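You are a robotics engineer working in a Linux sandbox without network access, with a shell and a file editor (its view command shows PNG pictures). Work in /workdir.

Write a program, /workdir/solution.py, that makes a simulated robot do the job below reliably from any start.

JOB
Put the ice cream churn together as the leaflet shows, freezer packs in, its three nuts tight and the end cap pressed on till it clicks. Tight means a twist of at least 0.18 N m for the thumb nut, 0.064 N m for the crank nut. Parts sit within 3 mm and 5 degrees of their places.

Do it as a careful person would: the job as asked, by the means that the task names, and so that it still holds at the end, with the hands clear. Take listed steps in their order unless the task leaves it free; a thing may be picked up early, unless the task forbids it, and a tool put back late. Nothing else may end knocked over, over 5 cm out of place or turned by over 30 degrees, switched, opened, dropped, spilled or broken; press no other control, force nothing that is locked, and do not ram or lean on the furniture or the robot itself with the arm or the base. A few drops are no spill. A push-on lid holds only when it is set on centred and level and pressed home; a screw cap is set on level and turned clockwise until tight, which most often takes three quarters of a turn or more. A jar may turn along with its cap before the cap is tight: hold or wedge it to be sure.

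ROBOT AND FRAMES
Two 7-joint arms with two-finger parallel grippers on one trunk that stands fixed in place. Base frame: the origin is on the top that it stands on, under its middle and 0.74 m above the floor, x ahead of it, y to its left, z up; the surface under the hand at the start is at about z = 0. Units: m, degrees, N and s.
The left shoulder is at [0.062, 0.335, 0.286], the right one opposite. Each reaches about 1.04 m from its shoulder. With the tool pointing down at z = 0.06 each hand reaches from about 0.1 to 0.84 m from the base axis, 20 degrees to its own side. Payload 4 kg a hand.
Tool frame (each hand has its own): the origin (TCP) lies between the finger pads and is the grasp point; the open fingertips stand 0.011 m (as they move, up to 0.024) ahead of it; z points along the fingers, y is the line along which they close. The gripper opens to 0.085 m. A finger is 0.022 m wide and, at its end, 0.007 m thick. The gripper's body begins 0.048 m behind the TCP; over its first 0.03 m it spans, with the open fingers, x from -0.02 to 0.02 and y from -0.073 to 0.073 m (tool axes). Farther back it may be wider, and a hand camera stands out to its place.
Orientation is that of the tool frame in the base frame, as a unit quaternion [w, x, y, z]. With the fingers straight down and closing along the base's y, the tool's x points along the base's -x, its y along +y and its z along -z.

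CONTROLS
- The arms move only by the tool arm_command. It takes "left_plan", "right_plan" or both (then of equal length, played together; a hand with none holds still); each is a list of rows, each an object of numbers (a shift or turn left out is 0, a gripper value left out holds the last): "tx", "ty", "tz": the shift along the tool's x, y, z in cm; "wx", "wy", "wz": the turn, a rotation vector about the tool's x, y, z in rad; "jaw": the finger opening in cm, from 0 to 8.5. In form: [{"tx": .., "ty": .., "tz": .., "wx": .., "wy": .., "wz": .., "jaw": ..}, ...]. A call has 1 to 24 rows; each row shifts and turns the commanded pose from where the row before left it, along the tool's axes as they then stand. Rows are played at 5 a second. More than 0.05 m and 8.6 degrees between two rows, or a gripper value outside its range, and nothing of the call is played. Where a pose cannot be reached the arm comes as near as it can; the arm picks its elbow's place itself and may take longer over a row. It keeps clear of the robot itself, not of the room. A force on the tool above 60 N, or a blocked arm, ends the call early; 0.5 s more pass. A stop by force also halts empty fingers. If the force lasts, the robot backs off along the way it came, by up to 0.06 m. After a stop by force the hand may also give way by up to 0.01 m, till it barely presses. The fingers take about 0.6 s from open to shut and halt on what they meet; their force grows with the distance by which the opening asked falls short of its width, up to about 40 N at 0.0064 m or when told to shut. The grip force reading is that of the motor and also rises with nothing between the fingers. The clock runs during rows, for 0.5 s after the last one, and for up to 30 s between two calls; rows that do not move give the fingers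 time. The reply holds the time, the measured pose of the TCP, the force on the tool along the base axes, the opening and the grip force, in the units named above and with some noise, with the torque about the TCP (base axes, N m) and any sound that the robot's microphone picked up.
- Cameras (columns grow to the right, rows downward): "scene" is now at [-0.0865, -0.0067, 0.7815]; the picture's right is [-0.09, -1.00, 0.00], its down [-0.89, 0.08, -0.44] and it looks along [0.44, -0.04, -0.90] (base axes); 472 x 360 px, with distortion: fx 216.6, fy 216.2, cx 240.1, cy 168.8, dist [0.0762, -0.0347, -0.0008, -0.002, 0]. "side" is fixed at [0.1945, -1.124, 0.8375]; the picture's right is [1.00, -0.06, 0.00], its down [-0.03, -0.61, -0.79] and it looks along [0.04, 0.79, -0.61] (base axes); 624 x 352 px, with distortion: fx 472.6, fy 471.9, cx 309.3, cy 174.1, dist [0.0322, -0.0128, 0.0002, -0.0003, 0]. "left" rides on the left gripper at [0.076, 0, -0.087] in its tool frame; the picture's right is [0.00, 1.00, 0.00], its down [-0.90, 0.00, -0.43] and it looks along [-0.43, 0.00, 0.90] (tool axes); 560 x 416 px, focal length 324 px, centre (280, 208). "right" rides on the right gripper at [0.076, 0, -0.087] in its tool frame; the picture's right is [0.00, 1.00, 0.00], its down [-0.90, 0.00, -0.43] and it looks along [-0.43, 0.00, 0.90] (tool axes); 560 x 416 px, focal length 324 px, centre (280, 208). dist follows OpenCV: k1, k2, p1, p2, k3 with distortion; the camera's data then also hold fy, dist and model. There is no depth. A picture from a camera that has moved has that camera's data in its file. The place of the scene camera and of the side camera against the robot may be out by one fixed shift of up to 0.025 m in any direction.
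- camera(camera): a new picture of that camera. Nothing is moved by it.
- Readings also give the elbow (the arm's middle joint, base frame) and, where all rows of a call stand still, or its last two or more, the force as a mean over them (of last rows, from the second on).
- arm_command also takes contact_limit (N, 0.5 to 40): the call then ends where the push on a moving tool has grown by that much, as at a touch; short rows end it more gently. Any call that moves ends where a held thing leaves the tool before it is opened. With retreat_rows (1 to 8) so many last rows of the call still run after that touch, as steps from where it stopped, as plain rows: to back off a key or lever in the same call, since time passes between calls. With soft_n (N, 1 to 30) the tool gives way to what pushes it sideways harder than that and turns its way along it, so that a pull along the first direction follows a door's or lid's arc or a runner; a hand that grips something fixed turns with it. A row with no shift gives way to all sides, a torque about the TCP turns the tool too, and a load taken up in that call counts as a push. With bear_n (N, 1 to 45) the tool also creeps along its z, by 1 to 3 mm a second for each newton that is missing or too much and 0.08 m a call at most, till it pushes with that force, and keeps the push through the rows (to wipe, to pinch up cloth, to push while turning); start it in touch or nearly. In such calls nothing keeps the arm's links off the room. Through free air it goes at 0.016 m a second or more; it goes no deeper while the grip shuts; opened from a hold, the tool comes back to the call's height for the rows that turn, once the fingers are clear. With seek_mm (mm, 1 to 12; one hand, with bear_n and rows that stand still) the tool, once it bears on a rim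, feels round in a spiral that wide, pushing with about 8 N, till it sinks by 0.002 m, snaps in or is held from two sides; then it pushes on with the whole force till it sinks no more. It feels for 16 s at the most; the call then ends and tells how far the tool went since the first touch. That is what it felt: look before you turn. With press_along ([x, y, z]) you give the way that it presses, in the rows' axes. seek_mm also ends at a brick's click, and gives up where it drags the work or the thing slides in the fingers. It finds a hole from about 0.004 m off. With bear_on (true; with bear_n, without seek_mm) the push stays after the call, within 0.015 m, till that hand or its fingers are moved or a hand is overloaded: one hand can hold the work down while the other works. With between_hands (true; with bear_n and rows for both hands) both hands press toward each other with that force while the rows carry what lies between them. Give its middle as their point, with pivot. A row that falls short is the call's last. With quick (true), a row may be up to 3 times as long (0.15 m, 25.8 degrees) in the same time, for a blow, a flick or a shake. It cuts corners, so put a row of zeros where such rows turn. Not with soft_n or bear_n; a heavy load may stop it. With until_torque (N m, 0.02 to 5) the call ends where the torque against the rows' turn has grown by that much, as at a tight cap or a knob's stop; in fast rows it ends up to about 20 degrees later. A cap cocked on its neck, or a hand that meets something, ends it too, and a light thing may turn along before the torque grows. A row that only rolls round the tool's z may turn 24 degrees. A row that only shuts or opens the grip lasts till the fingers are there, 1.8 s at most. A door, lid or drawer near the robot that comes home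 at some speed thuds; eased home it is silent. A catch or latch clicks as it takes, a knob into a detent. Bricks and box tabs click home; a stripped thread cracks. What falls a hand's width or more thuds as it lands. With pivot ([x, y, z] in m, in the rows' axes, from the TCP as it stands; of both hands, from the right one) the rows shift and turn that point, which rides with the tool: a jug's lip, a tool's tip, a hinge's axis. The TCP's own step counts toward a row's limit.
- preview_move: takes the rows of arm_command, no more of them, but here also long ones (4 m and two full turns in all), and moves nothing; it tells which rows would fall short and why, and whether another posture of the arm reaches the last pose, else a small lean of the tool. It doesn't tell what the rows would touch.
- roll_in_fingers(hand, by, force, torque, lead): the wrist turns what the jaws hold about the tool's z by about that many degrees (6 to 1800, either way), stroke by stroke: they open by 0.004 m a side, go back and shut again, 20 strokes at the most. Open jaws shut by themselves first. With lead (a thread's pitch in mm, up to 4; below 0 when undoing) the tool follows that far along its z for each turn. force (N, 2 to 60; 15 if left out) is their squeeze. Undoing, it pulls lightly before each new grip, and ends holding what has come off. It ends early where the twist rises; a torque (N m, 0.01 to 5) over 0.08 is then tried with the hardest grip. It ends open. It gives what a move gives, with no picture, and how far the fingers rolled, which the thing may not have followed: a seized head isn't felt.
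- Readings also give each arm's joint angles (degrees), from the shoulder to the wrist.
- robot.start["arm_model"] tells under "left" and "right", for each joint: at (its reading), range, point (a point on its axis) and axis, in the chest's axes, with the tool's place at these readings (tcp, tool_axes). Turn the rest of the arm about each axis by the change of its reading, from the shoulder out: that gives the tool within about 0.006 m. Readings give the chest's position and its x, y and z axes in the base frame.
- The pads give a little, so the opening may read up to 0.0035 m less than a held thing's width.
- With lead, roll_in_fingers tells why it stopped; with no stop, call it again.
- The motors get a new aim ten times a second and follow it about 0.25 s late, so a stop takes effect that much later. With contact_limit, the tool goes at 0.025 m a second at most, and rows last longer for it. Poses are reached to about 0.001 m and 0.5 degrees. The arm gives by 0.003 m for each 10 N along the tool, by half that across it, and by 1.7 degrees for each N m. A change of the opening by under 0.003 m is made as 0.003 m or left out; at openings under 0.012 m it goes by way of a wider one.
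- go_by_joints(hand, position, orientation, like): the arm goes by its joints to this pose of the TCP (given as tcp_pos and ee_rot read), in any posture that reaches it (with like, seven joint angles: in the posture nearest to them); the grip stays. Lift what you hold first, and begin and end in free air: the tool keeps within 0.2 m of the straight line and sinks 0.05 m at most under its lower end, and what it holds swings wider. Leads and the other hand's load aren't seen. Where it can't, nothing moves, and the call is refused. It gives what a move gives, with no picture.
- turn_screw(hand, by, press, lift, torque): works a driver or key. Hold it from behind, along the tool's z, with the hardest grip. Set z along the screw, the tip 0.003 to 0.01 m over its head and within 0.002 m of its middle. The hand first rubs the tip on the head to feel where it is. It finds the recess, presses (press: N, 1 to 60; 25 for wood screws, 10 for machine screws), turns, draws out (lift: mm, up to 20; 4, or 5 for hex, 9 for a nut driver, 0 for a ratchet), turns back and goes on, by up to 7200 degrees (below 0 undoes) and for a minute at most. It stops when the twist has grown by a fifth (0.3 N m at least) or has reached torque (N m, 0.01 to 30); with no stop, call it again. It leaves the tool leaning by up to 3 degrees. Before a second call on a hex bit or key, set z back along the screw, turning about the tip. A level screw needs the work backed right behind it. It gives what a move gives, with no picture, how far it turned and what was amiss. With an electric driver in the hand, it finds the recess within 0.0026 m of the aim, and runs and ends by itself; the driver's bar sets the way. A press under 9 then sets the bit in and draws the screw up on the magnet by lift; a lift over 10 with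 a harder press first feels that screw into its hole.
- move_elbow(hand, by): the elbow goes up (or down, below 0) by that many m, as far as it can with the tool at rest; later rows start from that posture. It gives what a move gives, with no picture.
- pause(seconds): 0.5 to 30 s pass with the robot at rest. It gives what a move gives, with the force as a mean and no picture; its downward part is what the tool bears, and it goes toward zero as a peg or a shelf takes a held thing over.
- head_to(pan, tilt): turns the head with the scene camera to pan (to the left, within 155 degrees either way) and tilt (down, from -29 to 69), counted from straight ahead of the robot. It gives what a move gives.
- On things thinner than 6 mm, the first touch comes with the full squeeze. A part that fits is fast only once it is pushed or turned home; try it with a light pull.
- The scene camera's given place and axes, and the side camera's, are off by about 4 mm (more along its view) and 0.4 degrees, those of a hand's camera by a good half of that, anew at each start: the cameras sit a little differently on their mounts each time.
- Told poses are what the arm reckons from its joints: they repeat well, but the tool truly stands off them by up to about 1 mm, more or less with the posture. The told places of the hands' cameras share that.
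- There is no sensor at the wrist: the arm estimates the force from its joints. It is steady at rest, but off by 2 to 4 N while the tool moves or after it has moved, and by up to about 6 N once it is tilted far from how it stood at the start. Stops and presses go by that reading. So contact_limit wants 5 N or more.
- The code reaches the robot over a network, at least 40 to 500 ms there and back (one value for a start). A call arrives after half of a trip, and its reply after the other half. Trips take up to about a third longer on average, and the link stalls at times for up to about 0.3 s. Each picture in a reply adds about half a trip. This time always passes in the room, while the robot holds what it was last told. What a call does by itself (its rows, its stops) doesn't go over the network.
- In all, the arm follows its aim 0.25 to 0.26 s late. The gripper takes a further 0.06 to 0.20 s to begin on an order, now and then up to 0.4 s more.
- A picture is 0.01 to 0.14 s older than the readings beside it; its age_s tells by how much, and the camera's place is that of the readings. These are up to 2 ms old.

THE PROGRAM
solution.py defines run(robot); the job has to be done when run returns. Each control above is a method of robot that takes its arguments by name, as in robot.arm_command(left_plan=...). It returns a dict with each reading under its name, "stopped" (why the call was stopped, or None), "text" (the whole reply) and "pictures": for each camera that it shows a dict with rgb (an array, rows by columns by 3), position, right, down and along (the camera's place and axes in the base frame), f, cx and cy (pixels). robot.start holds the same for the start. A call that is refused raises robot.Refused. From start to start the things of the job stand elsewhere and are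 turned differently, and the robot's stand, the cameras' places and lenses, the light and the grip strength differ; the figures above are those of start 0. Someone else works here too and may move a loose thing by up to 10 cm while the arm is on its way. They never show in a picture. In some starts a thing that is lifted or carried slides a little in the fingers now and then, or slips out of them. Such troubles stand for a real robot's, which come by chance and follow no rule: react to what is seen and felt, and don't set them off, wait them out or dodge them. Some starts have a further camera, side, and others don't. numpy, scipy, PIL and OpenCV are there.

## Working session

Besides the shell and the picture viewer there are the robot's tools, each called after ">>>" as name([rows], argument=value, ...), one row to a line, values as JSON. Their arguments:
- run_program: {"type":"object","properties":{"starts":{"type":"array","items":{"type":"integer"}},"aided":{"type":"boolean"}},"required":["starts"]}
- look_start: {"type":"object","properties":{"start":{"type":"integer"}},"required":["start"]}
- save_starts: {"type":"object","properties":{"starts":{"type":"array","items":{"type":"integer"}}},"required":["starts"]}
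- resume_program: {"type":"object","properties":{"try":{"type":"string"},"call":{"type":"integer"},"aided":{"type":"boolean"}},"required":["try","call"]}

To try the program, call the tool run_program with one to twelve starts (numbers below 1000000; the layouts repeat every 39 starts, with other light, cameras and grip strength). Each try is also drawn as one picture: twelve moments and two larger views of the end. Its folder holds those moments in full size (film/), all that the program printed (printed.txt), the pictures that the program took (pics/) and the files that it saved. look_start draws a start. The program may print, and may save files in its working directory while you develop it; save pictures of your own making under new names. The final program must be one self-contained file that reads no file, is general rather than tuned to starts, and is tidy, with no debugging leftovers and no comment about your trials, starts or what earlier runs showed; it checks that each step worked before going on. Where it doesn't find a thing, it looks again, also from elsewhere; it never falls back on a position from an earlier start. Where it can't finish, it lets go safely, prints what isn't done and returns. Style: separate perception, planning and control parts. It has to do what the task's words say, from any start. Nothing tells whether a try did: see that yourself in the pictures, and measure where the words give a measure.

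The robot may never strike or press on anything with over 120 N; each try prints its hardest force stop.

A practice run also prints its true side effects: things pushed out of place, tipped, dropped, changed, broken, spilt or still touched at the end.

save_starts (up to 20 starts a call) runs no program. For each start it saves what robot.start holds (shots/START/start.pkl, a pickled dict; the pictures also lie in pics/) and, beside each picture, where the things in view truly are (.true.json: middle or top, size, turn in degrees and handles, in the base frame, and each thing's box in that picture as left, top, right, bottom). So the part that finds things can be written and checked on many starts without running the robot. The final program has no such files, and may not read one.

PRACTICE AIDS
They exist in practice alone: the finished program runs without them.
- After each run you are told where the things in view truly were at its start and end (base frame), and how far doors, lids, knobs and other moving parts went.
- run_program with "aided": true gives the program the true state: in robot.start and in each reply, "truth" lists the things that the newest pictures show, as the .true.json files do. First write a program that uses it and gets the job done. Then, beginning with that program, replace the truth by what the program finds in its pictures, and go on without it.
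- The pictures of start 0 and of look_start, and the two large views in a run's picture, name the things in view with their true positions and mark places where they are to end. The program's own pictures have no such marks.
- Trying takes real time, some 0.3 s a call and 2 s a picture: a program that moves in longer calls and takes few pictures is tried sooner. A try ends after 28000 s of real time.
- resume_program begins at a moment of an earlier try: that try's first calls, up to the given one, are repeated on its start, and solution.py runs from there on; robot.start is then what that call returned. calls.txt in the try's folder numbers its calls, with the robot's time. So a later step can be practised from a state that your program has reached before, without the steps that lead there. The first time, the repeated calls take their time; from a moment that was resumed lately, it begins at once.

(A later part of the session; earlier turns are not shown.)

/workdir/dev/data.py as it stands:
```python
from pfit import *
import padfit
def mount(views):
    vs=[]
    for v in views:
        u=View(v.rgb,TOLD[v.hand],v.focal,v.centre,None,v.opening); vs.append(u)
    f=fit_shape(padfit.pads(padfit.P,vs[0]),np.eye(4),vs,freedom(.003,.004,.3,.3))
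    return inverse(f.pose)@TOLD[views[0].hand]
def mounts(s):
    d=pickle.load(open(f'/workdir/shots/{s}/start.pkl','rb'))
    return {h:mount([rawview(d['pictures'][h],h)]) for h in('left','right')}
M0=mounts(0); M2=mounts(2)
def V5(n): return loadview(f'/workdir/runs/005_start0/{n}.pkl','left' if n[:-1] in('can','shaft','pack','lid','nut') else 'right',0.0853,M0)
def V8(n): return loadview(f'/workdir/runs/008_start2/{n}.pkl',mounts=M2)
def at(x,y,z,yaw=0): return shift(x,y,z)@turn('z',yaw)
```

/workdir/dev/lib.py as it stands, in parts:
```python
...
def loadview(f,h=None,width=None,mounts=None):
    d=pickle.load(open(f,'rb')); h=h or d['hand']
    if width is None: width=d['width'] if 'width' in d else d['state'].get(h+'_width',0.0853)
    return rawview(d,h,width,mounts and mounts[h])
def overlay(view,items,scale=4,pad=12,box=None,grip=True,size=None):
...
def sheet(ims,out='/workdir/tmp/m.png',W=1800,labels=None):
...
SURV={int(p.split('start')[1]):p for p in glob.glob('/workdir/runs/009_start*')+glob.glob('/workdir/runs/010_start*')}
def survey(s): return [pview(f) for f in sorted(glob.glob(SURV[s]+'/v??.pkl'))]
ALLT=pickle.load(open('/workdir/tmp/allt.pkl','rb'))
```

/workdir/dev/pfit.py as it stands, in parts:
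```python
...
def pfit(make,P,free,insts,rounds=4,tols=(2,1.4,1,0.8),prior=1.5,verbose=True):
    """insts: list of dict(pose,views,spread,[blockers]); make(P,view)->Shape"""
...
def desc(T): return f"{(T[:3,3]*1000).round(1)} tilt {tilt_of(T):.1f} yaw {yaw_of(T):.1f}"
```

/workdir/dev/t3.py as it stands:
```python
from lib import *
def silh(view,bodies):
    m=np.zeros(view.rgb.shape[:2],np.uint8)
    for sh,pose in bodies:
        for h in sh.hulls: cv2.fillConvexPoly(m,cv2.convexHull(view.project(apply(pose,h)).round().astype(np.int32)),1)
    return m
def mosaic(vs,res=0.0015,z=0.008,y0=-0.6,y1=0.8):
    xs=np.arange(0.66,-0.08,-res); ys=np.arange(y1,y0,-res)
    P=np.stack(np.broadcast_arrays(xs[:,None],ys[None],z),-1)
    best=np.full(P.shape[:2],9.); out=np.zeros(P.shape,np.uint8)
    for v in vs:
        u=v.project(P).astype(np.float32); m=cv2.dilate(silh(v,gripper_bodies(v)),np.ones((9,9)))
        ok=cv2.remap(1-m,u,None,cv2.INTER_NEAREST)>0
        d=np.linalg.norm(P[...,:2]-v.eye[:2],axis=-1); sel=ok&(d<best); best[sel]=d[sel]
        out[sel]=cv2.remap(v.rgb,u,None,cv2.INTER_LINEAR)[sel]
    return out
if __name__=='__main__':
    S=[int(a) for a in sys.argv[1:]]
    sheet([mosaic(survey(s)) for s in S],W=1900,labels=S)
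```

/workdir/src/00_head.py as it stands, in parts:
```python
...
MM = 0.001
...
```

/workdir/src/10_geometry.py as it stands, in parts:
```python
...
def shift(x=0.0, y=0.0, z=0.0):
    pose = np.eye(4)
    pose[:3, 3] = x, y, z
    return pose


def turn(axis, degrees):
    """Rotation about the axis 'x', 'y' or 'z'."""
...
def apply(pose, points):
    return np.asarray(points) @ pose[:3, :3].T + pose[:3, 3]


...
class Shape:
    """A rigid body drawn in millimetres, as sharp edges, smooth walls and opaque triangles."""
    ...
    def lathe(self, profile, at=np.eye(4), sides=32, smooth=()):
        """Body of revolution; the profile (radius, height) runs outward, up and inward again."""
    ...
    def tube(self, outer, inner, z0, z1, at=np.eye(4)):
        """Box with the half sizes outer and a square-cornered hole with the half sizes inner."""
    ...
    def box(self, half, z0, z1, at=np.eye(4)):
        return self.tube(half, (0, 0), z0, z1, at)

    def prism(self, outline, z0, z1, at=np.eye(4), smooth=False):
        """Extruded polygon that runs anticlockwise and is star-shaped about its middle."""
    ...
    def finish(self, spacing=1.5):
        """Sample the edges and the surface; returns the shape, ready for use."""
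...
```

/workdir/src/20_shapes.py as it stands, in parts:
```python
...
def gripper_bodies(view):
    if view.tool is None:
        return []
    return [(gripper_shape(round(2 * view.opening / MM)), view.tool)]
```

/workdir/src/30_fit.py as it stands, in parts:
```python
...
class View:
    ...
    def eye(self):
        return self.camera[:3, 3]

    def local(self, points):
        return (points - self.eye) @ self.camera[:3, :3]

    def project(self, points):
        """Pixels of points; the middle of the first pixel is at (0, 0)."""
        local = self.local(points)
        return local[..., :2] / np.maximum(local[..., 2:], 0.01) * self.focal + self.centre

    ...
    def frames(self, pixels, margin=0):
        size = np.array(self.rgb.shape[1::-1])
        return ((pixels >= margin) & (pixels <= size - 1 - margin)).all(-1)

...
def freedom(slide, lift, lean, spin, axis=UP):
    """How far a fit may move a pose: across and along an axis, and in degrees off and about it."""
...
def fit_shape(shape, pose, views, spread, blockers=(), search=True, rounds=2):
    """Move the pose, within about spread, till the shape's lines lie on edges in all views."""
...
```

View /workdir/tmp/m.png

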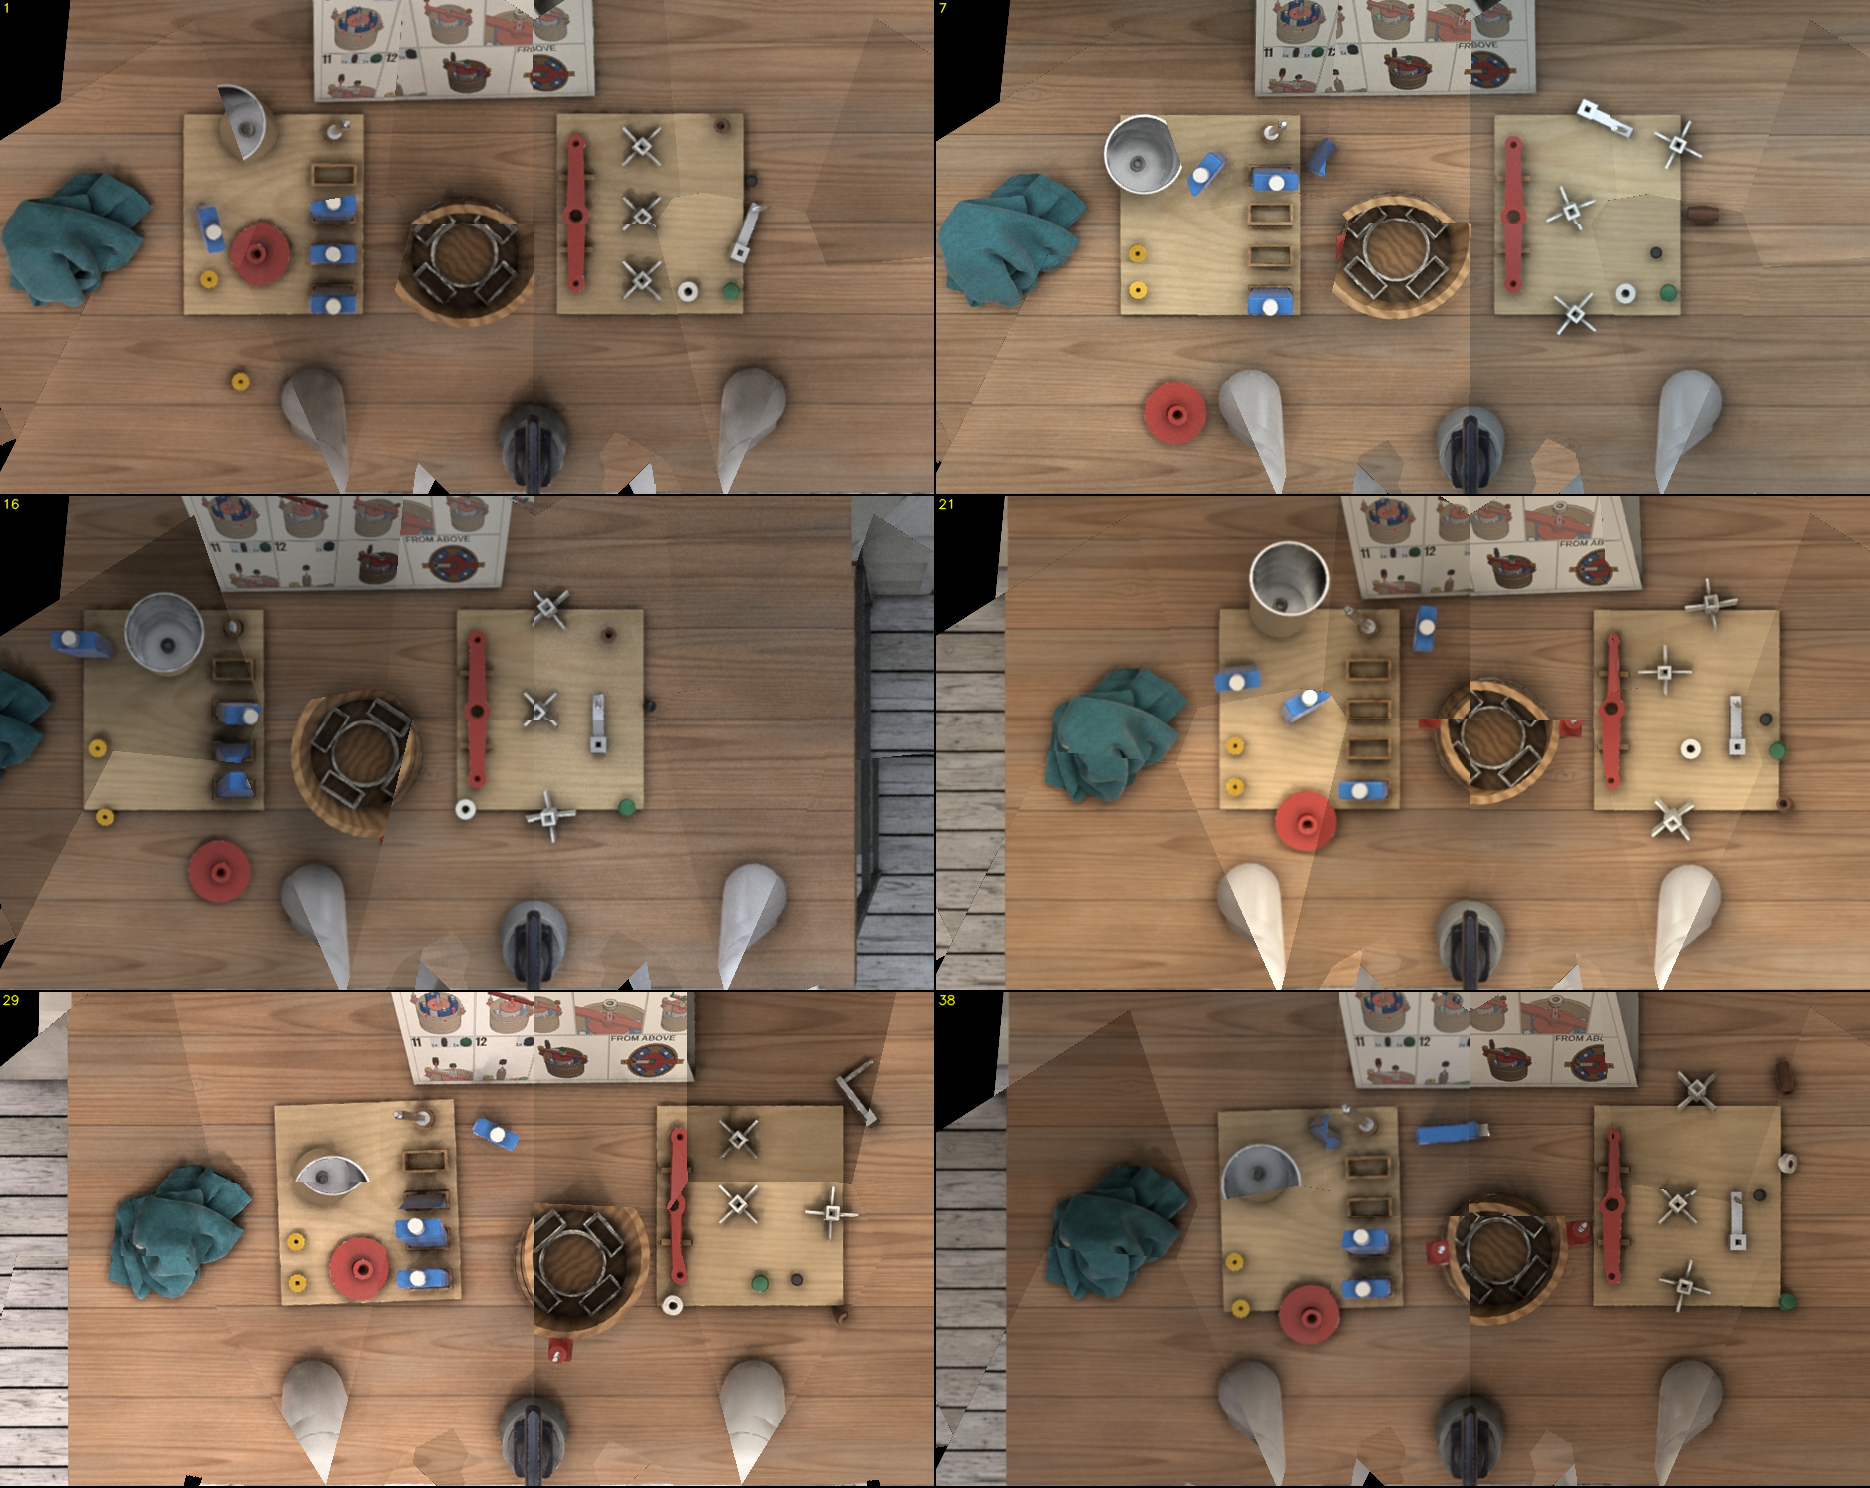

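```bash
cd /workdir/dev; cat > m3.py <<'E'
from data import *
def lb(P):
    s=Shape().box((P['a'],P['b']),0,8)
    for k in range(4): s.tube((P['ox'],P['oy']),(P['ix'],P['iy']),8,P['h'],shift(-120+60*k+P['dx'],P['y']))
    s.lathe([(P['sr'],8),(P['sr'],P['sh']),(5,P['sh'])],shift(P['sx'],P['y']))
    return s.finish(2)
def rb(P):
    s=Shape().box((P['a'],P['b']),0,8)
    for k in(1,-1): s.box((P['w'],P['l']),8,18,shift(k*P['x'],P['y']))
    return s.finish(2)
def lf(P):
    s=Shape().prism([(0,0),(P['L'],0),(P['L'],P['H']),(0,P['t'])],-P['w'],P['w'],turn('x',90)); 
    s.edges=[np.array(e)*MM for e in([(0,-P['w'],P['t']),(0,P['w'],P['t'])],[(0,-P['w'],P['t']),(P['L'],-P['w'],P['H'])],[(0,P['w'],P['t']),(P['L'],P['w'],P['H'])],[(P['L'],-P['w'],P['H']),(P['L'],P['w'],P['H'])])]
    s.triangles=[np.array([[0,0,0],[0,0,1e-4],[1e-4,0,0]])]
    return s.finish(3)
ims=[]
def do(make,P,insts,fixed=()):
    for I in insts: I['pose']=fit_shape(make(P),I['pose'],I['views'],I['spread']).pose
    P=pfit(make,P,[k for k in P if k not in fixed],insts,rounds=6,tols=(2.5,2.5,2,1.4,1,.8),prior=3,verbose=False); print(P,[desc(I['pose']) for I in insts])
    for v in insts[0]['views'][:3]: ims.append(overlay(v,[(make(P),insts[0]['pose'])],size=600))
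sp=freedom(.006,.0001,.01,1)
do(lb,dict(a=150,b=135,ox=15,oy=32,ix=12,iy=29,h=33,dx=0,y=-90,sr=12,sh=25,sx=122),[dict(pose=at(.34,.24,0),views=[V5(n) for n in('pack0','shaft0','pack1','shaft1','nut0')]+survey(0)[:4],spread=sp),dict(pose=at(.34,.24,0),views=survey(21)[:4],spread=sp)])
do(rb,dict(a=150,b=140,w=5,l=22,x=56,y=110),[dict(pose=at(.353,-.321,0,-1),views=[V5(n) for n in('bridge0','bridge1','paddle0')]+survey(0)[6:],spread=sp),dict(pose=at(.34,-.325,0),views=survey(21)[6:],spread=sp)])
L=[loadview(f'/workdir/runs/004_start0/{n}.pkl','left',0.0853,M0) for n in('leaf00','leaf02','leaf20','overview')]
do(lf,dict(L=173,H=250,t=2,w=210),[dict(pose=at(.517,-.04,0),views=[survey(0)[1],survey(0)[2],survey(0)[10]]+L,spread=freedom(.01,.0001,.01,1.5))],fixed=('t',))
sheet(ims,W=1850)
E
python m3.py
```

```text
{'a': 150.32, 'b': 134.78, 'ox': 14.87, 'oy': 32.23, 'ix': 12.45, 'iy': 28.92, 'h': 32.97, 'dx': 0.01, 'y': -89.34, 'sr': 10.71, 'sh': 28.14, 'sx': 122.01} ['[340.4 240.4  -0.4] tilt 0.0 yaw 0.0', '[341.2 240.1  -0.2] tilt 0.0 yaw -0.0']
{'a': 149.83, 'b': 139.32, 'w': 3.87, 'l': 23.7, 'x': 55.03, 'y': 110.17} ['[ 350.6 -320.1   -0. ] tilt 0.0 yaw -1.4', '[ 339.5 -325.3    0.3] tilt 0.0 yaw 0.0']
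{'L': 173.11, 'H': 248.71, 't': 2, 'w': 209.97} ['[518.8 -45.1  -0.1] tilt 0.0 yaw -0.3']
```

View /workdir/tmp/m.png

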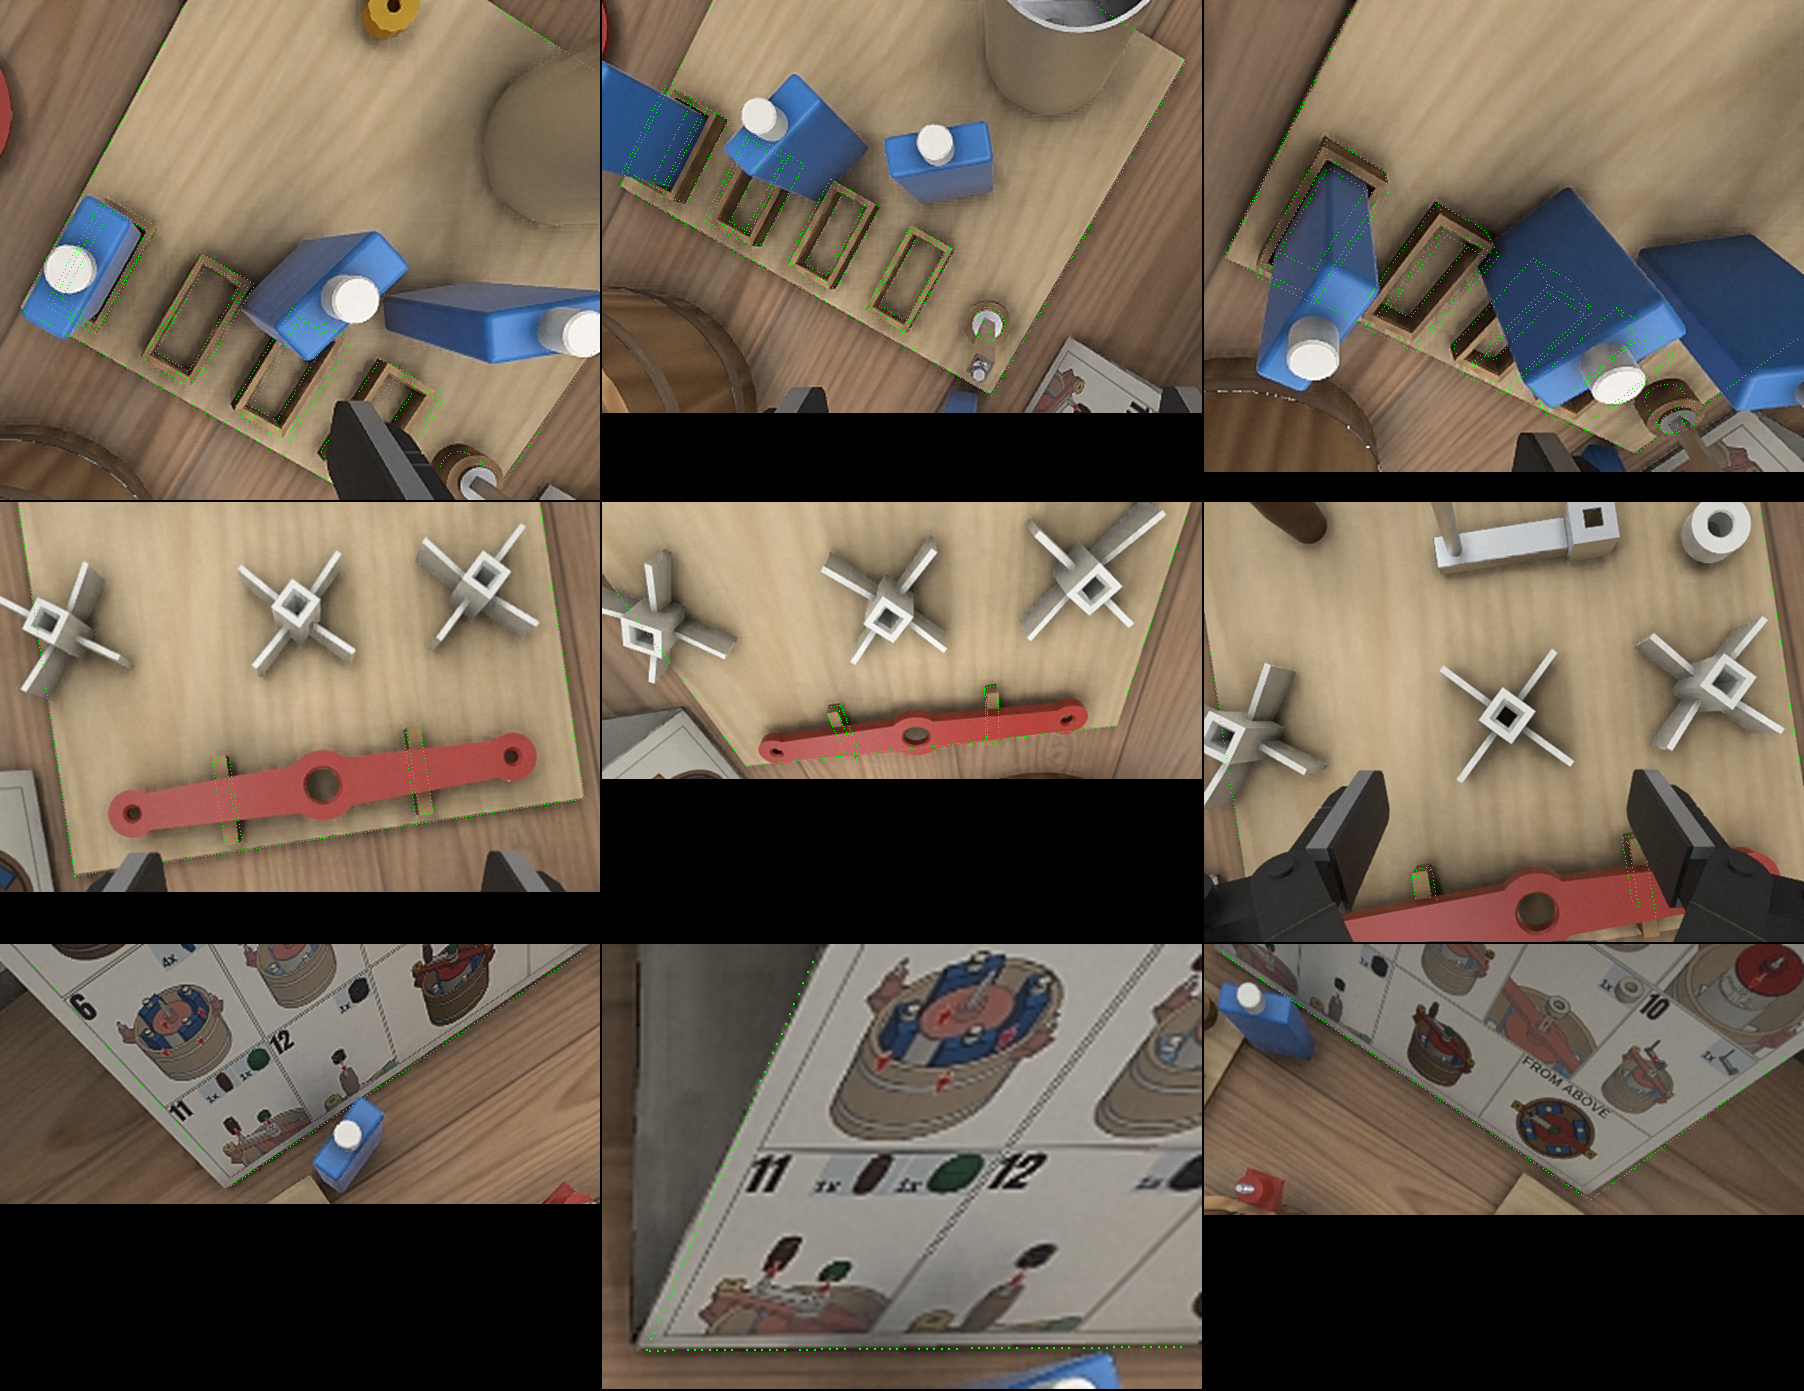

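```bash
cd /workdir; cat > src/25_parts.py <<'E'


# ======================================================================================
# The parts of the churn, each drawn upright on its origin, and the things around them
# ======================================================================================

FLOOR = 8.0
SLEEVES = [turn("z", angle) @ shift(62.6) for angle in (45, 135, 225, 315)]
STUDS = [shift(104), shift(-104)]
CRANK_PIN = shift(70)
BOARD = 8.0


def draw_tub():
    shape = Shape().lathe([(0, 0), (85.4, 0), (92.3, 126), (83.7, 126), (80.7, FLOOR), (0, FLOOR)],
                          sides=64)
    shape.lathe([(48.8, FLOOR), (48.8, 21), (44.8, 21), (44.8, FLOOR)], sides=48, smooth=(0, 3))
    for sleeve in SLEEVES:
        shape.tube((13.4, 30.5), (11.5, 28.3), FLOOR, 35, sleeve)
    for stud, angle in zip(STUDS, (0, 180)):
        shape.lathe([(9.1, 125.5), (9.1, 149.5), (0, 149.5)], stud)
        shape.lathe([(3, 149.5), (3, 167), (2, 168), (0, 168)], stud, sides=16, smooth=(1,))
        shape.prism([(89, 100), (115, 120), (115, 125.5), (89, 125.5)], -12.8, 12.8,
                    turn("z", angle) @ turn("x", 90))
    return shape.finish(1.5)


def draw_can():
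    shape = Shape().lathe([(0, 0), (43, 0), (44, 1), (44, 118), (41.7, 118), (41.7, 3.4), (0, 3.4)],
                          sides=48, smooth=(1, 5))
    return shape.lathe([(8, 3.4), (8, 17), (4.5, 17), (4.5, 3.4)], smooth=(0,)).finish(1.2)


def draw_shaft():
    shape = Shape().lathe([(0, 0), (3, 0), (4, 1.5), (4, 14.5)], sides=16, smooth=(2, 3))
    shape.lathe([(0, 14.5), (10, 14.5), (10, 17.7), (0, 17.7)]).box((4, 4), 17.7, 169.5)
    return shape.lathe([(3, 169.5), (3, 179), (2, 180), (0, 180)], sides=16,
                       smooth=(0, 1)).finish(0.8)


def draw_paddle():
    shape = Shape().tube((9, 9), (5.3, 5.3), 0, 28)
    for angle in (0, 90, 180, 270):
        shape.box((14.5, 1.6), 1.5, 19.4, turn("z", angle) @ shift(23.5))
    return shape.finish(0.8)


def draw_lid():
    return Shape().lathe([(6.3, 6), (36.1, 6), (36.1, 0), (38.9, 0), (40.7, 1.8), (40.7, 6),
                          (46, 6), (46, 9), (14, 9), (14, 22), (6.9, 22), (6.3, 21), (6.3, 6)],
                         sides=48, smooth=(12,)).finish(1)


def draw_pack():
    shape = Shape().box((26.5, 9.9), 0.5, 95.3)
    shape.edges = []
    corners = np.array(list(itertools.product((-25.3, 25.3), (-8.7, 8.7), (1.7, 94.1)))) * MM
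    shape.walls += [(a, b, 1.7 * MM, 1.7 * MM) for a, b in itertools.combinations(corners, 2)
                    if np.count_nonzero(a - b) == 1]
    return shape.lathe([(8.45, 95.8), (8.45, 109), (7.5, 110), (0, 110)], smooth=(1,)).finish(1)


def draw_bridge():
    end = [(104 + 13 * np.cos(t), 13 * np.sin(t)) for t in np.linspace(0.1, 2.26, 10)]
    ring = [(19 * np.cos(t), 19 * np.sin(t)) for t in np.linspace(0.74, 1.47, 5)]
    half = end + ring + [(-x, y) for x, y in (end + ring)[::-1]]
    shape = Shape().prism(half + [(x, -y) for x, y in half[::-1]], 0, 8, smooth=True)
    for hole, radius in zip([np.eye(4), *STUDS], (9.3, 5, 5)):
        shape.lathe([(radius, 8)], hole)
    return shape.finish(1)


def draw_collar(hole, neck, shoulder, radius, height):
    return Shape().lathe([(hole, 0), (neck, 0), (neck, shoulder), (radius, shoulder),
                          (radius, height), (hole, height), (hole, 0)], smooth=(6,)).finish(0.7)


def draw_crank():
    shape = Shape().tube((11.2, 11.2), (4.6, 4.6), 0, 15.5).box((33.4, 7.5), 0, 8.7, shift(44.6))
    return shape.lathe([(3.9, 8.7), (3.9, 63), (2.9, 64), (0, 64)], CRANK_PIN, sides=16,
                       smooth=(1,)).finish(0.8)


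def draw_grip():
    return Shape().lathe([(5.1, 0), (9.9, 0), (11.7, 15), (11.7, 30), (9.9, 45), (5.6, 45),
                          (5.1, 44), (5.1, 0)], smooth=(2, 3, 7)).finish(0.7)


def draw_dome(hole, radius, shoulder, top, height):
    return Shape().lathe([(hole, 0), (radius, 0), (radius, shoulder), (top, height),
                          (0, height)]).finish(0.6)


def draw_pack_board():
    shape = Shape().box((150, 135), 0, BOARD)
    for x in (-120, -60, 0, 60):
        shape.tube((15, 32), (12.4, 29), BOARD, 33, shift(x, -90))
    return shape.lathe([(12, BOARD), (12, 25.5), (5, 25.5)], shift(122, -90)).finish(2)


def draw_bridge_board():
    shape = Shape().box((150, 140), 0, BOARD)
    for x in (-55, 55):
        shape.box((4, 24), BOARD, 18, shift(x, 110))
    return shape.finish(2)


def draw_leaflet():
    return Shape().prism([(0, 0), (173, 0), (173, 250), (0, 2)], -210, 210, turn("x", 90)).finish(3)
E
cd dev; cat > c1.py <<'E'
from lib import *
from t3 import silh
SH=dict(tub=draw_tub(),can=draw_can(),shaft=draw_shaft(),paddle=draw_paddle(),lid=draw_lid(),pack=draw_pack(),bridge=draw_bridge(),nut=draw_collar(3.7,8.1,4,12.8,14),bush=draw_collar(6,9,8.2,14,18),crank=draw_crank(),grip=draw_grip(),green=draw_dome(3,12.5,15,10.5,21),cap=draw_dome(3,8.7,11.4,6,14.5))
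NAME={'churn tub':'tub','cream can':'can','dasher shaft':'shaft','paddle':'paddle','can lid':'lid','freezer pack':'pack','bridge':'bridge','thumb nut':'nut','bushing':'bush','crank':'crank','crank grip':'grip'}
if __name__=='__main__':
    print(ALLT[0][:3])
    # grid of pictures, white-balanced by wood, to see the spread
    for s in sorted(SURV):
        vs=survey(s); out=[]
        for side in('left','right'):
            W=[]
            for v in vs:
                if v.side!=side: continue
                yy,xx=np.mgrid[0:416:4,0:560:4]; px=np.stack([xx,yy],-1).reshape(-1,2)
                c=v.rgb[px[:,1],px[:,0]].astype(float)+1; l=np.log(c); a=l[:,0]-l[:,1]; b=l[:,1]-l[:,2]
                ok=(a>0.15)&(a<0.5)&(b>0.05)&(b<0.5)
                W.append([np.median(a[ok]),np.median(b[ok]),np.median(c[ok,1]),ok.mean()])
                f=v.rgb[335:350,135:150].reshape(-1,3).mean(0)
            W=np.array(W); out.append(f"{side} a {W[:,0].mean():.2f}±{W[:,0].std():.2f} b {W[:,1].mean():.2f}±{W[:,1].std():.2f} G {W[:,2].min():.0f}-{W[:,2].max():.0f} frac {W[:,3].min():.2f}")
        print(s,*out)
E
python c1.py
```

```text
[{'name': 'churn tub', 'centre': [0.268, -0.034, 0.084], 'size': [0.232, 0.183, 0.168], 'yaw': 13.0, 'tilt': 0, 'foot_top_z': [0.0, 0.168], 'box': [60, 0, 264, 149]}, {'name': 'cream can', 'centre': [0.406, 0.334, 0.067], 'size': [0.088, 0.088, 0.118], 'yaw': -37.0, 'tilt': 0, 'foot_top_z': [0.008, 0.126], 'box': [429, 110, 555, 203]}, {'name': 'dasher shaft', 'centre': [0.462, 0.15, 0.101], 'size': [0.02, 0.02, 0.18], 'yaw': -90.0, 'tilt': 0, 'foot_top_z': [0.011, 0.191], 'box': [325, 176, 358, 243]}]
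0 left a 0.22±0.00 b 0.24±0.00 G 96-114 frac 0.40 right a 0.21±0.00 b 0.23±0.00 G 94-132 frac 0.44
1 left a 0.25±0.00 b 0.25±0.01 G 92-106 frac 0.55 right a 0.22±0.00 b 0.23±0.00 G 93-114 frac 0.47
4 left a 0.21±0.00 b 0.23±0.01 G 78-99 frac 0.38 right a 0.16±0.00 b 0.21±0.01 G 86-114 frac 0.24
5 left a 0.26±0.00 b 0.30±0.01 G 111-152 frac 0.58 right a 0.22±0.00 b 0.28±0.00 G 121-164 frac 0.42
7 left a 0.21±0.00 b 0.24±0.00 G 100-126 frac 0.40 right a 0.16±0.00 b 0.20±0.00 G 104-120 frac 0.24
9 left a 0.17±0.00 b 0.19±0.01 G 73-82 frac 0.16 right a 0.21±0.00 b 0.22±0.01 G 82-113 frac 0.46
12 left a 0.20±0.00 b 0.26±0.00 G 73-89 frac 0.36 right a 0.20±0.00 b 0.24±0.00 G 79-91 frac 0.38
16 left a 0.22±0.00 b 0.22±0.00 G 60-92 frac 0.44 right a 0.20±0.00 b 0.19±0.00 G 92-108 frac 0.29
19 left a 0.20±0.00 b 0.24±0.01 G 72-100 frac 0.39 right a 0.21±0.00 b 0.26±0.01 G 94-123 frac 0.30
21 left a 0.26±0.00 b 0.32±0.00 G 88-139 frac 0.48 right a 0.25±0.00 b 0.30±0.00 G 113-135 frac 0.61
24 left a 0.22±0.00 b 0.27±0.01 G 134-178 frac 0.49 right a 0.25±0.00 b 0.28±0.00 G 97-129 frac 0.35
29 left a 0.26±0.00 b 0.25±0.00 G 121-145 frac 0.43 right a 0.27±0.01 b 0.27±0.01 G 88-130 frac 0.60
30 left a 0.21±0.00 b 0.28±0.00 G 90-112 frac 0.38 right a 0.23±0.00 b 0.32±0.00 G 98-119 frac 0.56
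38 left a 0.25±0.02 b 0.26±0.02 G 68-96 frac 0.48 right a 0.28±0.01 b 0.30±0.00 G 81-98 frac 0.61
```

```bash
cd /workdir/dev; cat > c2.py <<'E'
from c1 import *
def wood(vs):
    c=np.concatenate([v.rgb[::4,::4].reshape(-1,3) for v in vs]).astype(np.float32)+4; l=np.log(c); ab=np.c_[l[:,0]-l[:,1],l[:,1]-l[:,2]]
    m=np.array([.22,.24])
    for r in(.12,.08,.05,.04,.04): m=np.median(ab[np.linalg.norm(ab-m,axis=1)<r],0)
    return m
def feats(v,m):
    l=np.log(cv2.GaussianBlur(v.rgb.astype(np.float32),(0,0),0.7)+4); f=np.dstack([l[...,0]-l[...,1]-m[0],l[...,1]-l[...,2]-m[1],l.mean(2)])
    w=np.linalg.norm(f[...,:2],axis=2)<0.05; f[...,2]-=np.median(f[...,2][w]); return f
S={k:[] for k in list(SH)+['board','table','towel']}
import collections
for s in sorted(SURV):
    vs=survey(s); M={h:wood([v for v in vs if v.side==h]) for h in('left','right')}
    F=[feats(v,M[v.side]) for v in vs]
    things=[]
    for t in ALLT[s]:
        k=NAME[t['name']]; sh=SH[k]
        if t['tilt']>2: continue
        T=shift(*t['centre'])@turn('z',t['yaw'])@shift(*-sh.middle); things.append((k,sh,T))
    sp=[t for t in things if t[0]=='shaft'][0][2]; lb=sp@turn('z',90)@shift(-.122,.09,-.011)
    for v,f in zip(vs,F):
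        g=cv2.dilate(silh(v,gripper_bodies(v)),np.ones((9,9)))
        ms=[silh(v,[(sh,T)]) if v.local(apply(T,sh.corners))[:,2].min()>0.05 else g*0 for k,sh,T in things]; tot=sum(ms)+g
        for (k,sh,T),m in zip(things,ms):
            sel=cv2.erode(((m>0)&(tot==1)).astype(np.uint8),np.ones((2,2)))>0
            x=f[sel]; S[k].append(x[np.random.permutation(len(x))[:60]])
        P=apply(lb,np.c_[np.random.uniform(-.14,.14,60),np.random.uniform(-.04,.12,60),np.full(60,.008)]); u=v.project(P); u=u[v.frames(u)].round().astype(int); u=u[tot[u[:,1],u[:,0]]==0]; S['board'].append(f[u[:,1],u[:,0]])
        P=np.c_[np.random.uniform(.12,.6,100),np.random.uniform(-.5,.7,100),np.zeros(100)]; u=v.project(P); u=u[v.frames(u)].round().astype(int); u=u[tot[u[:,1],u[:,0]]==0]; S['table'].append(f[u[:,1],u[:,0]])
ims=[];lab=[]
for k,x in S.items():
    if not x: continue
    x=np.concatenate(x)
    for (i,j) in((0,1),(None,2)):
        im=np.zeros((230,230,3),np.uint8)+30
        X=x[:,0] if i==0 else x[:,0]+x[:,1]; Y=x[:,j]
        for t in(-1,-.5,0,.5,1):
            p=int(115+t*90); im[p]=im[:,p]=70 if t else 120
        H=np.histogram2d(115-Y*90,115+X*90,bins=230,range=[[0,230],[0,230]])[0]
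        im[H>0]=(np.clip(90+60*np.log(H[H>0]),0,255)[:,None]*([1,1,.3] if i==0 else [.4,1,1])).astype(np.uint8); ims.append(im); lab.append(k+(' a,b' if i==0 else ' a+b,l'))
sheet(ims,W=1870,labels=lab)
E
python c2.py
```

```text
(no output)
```

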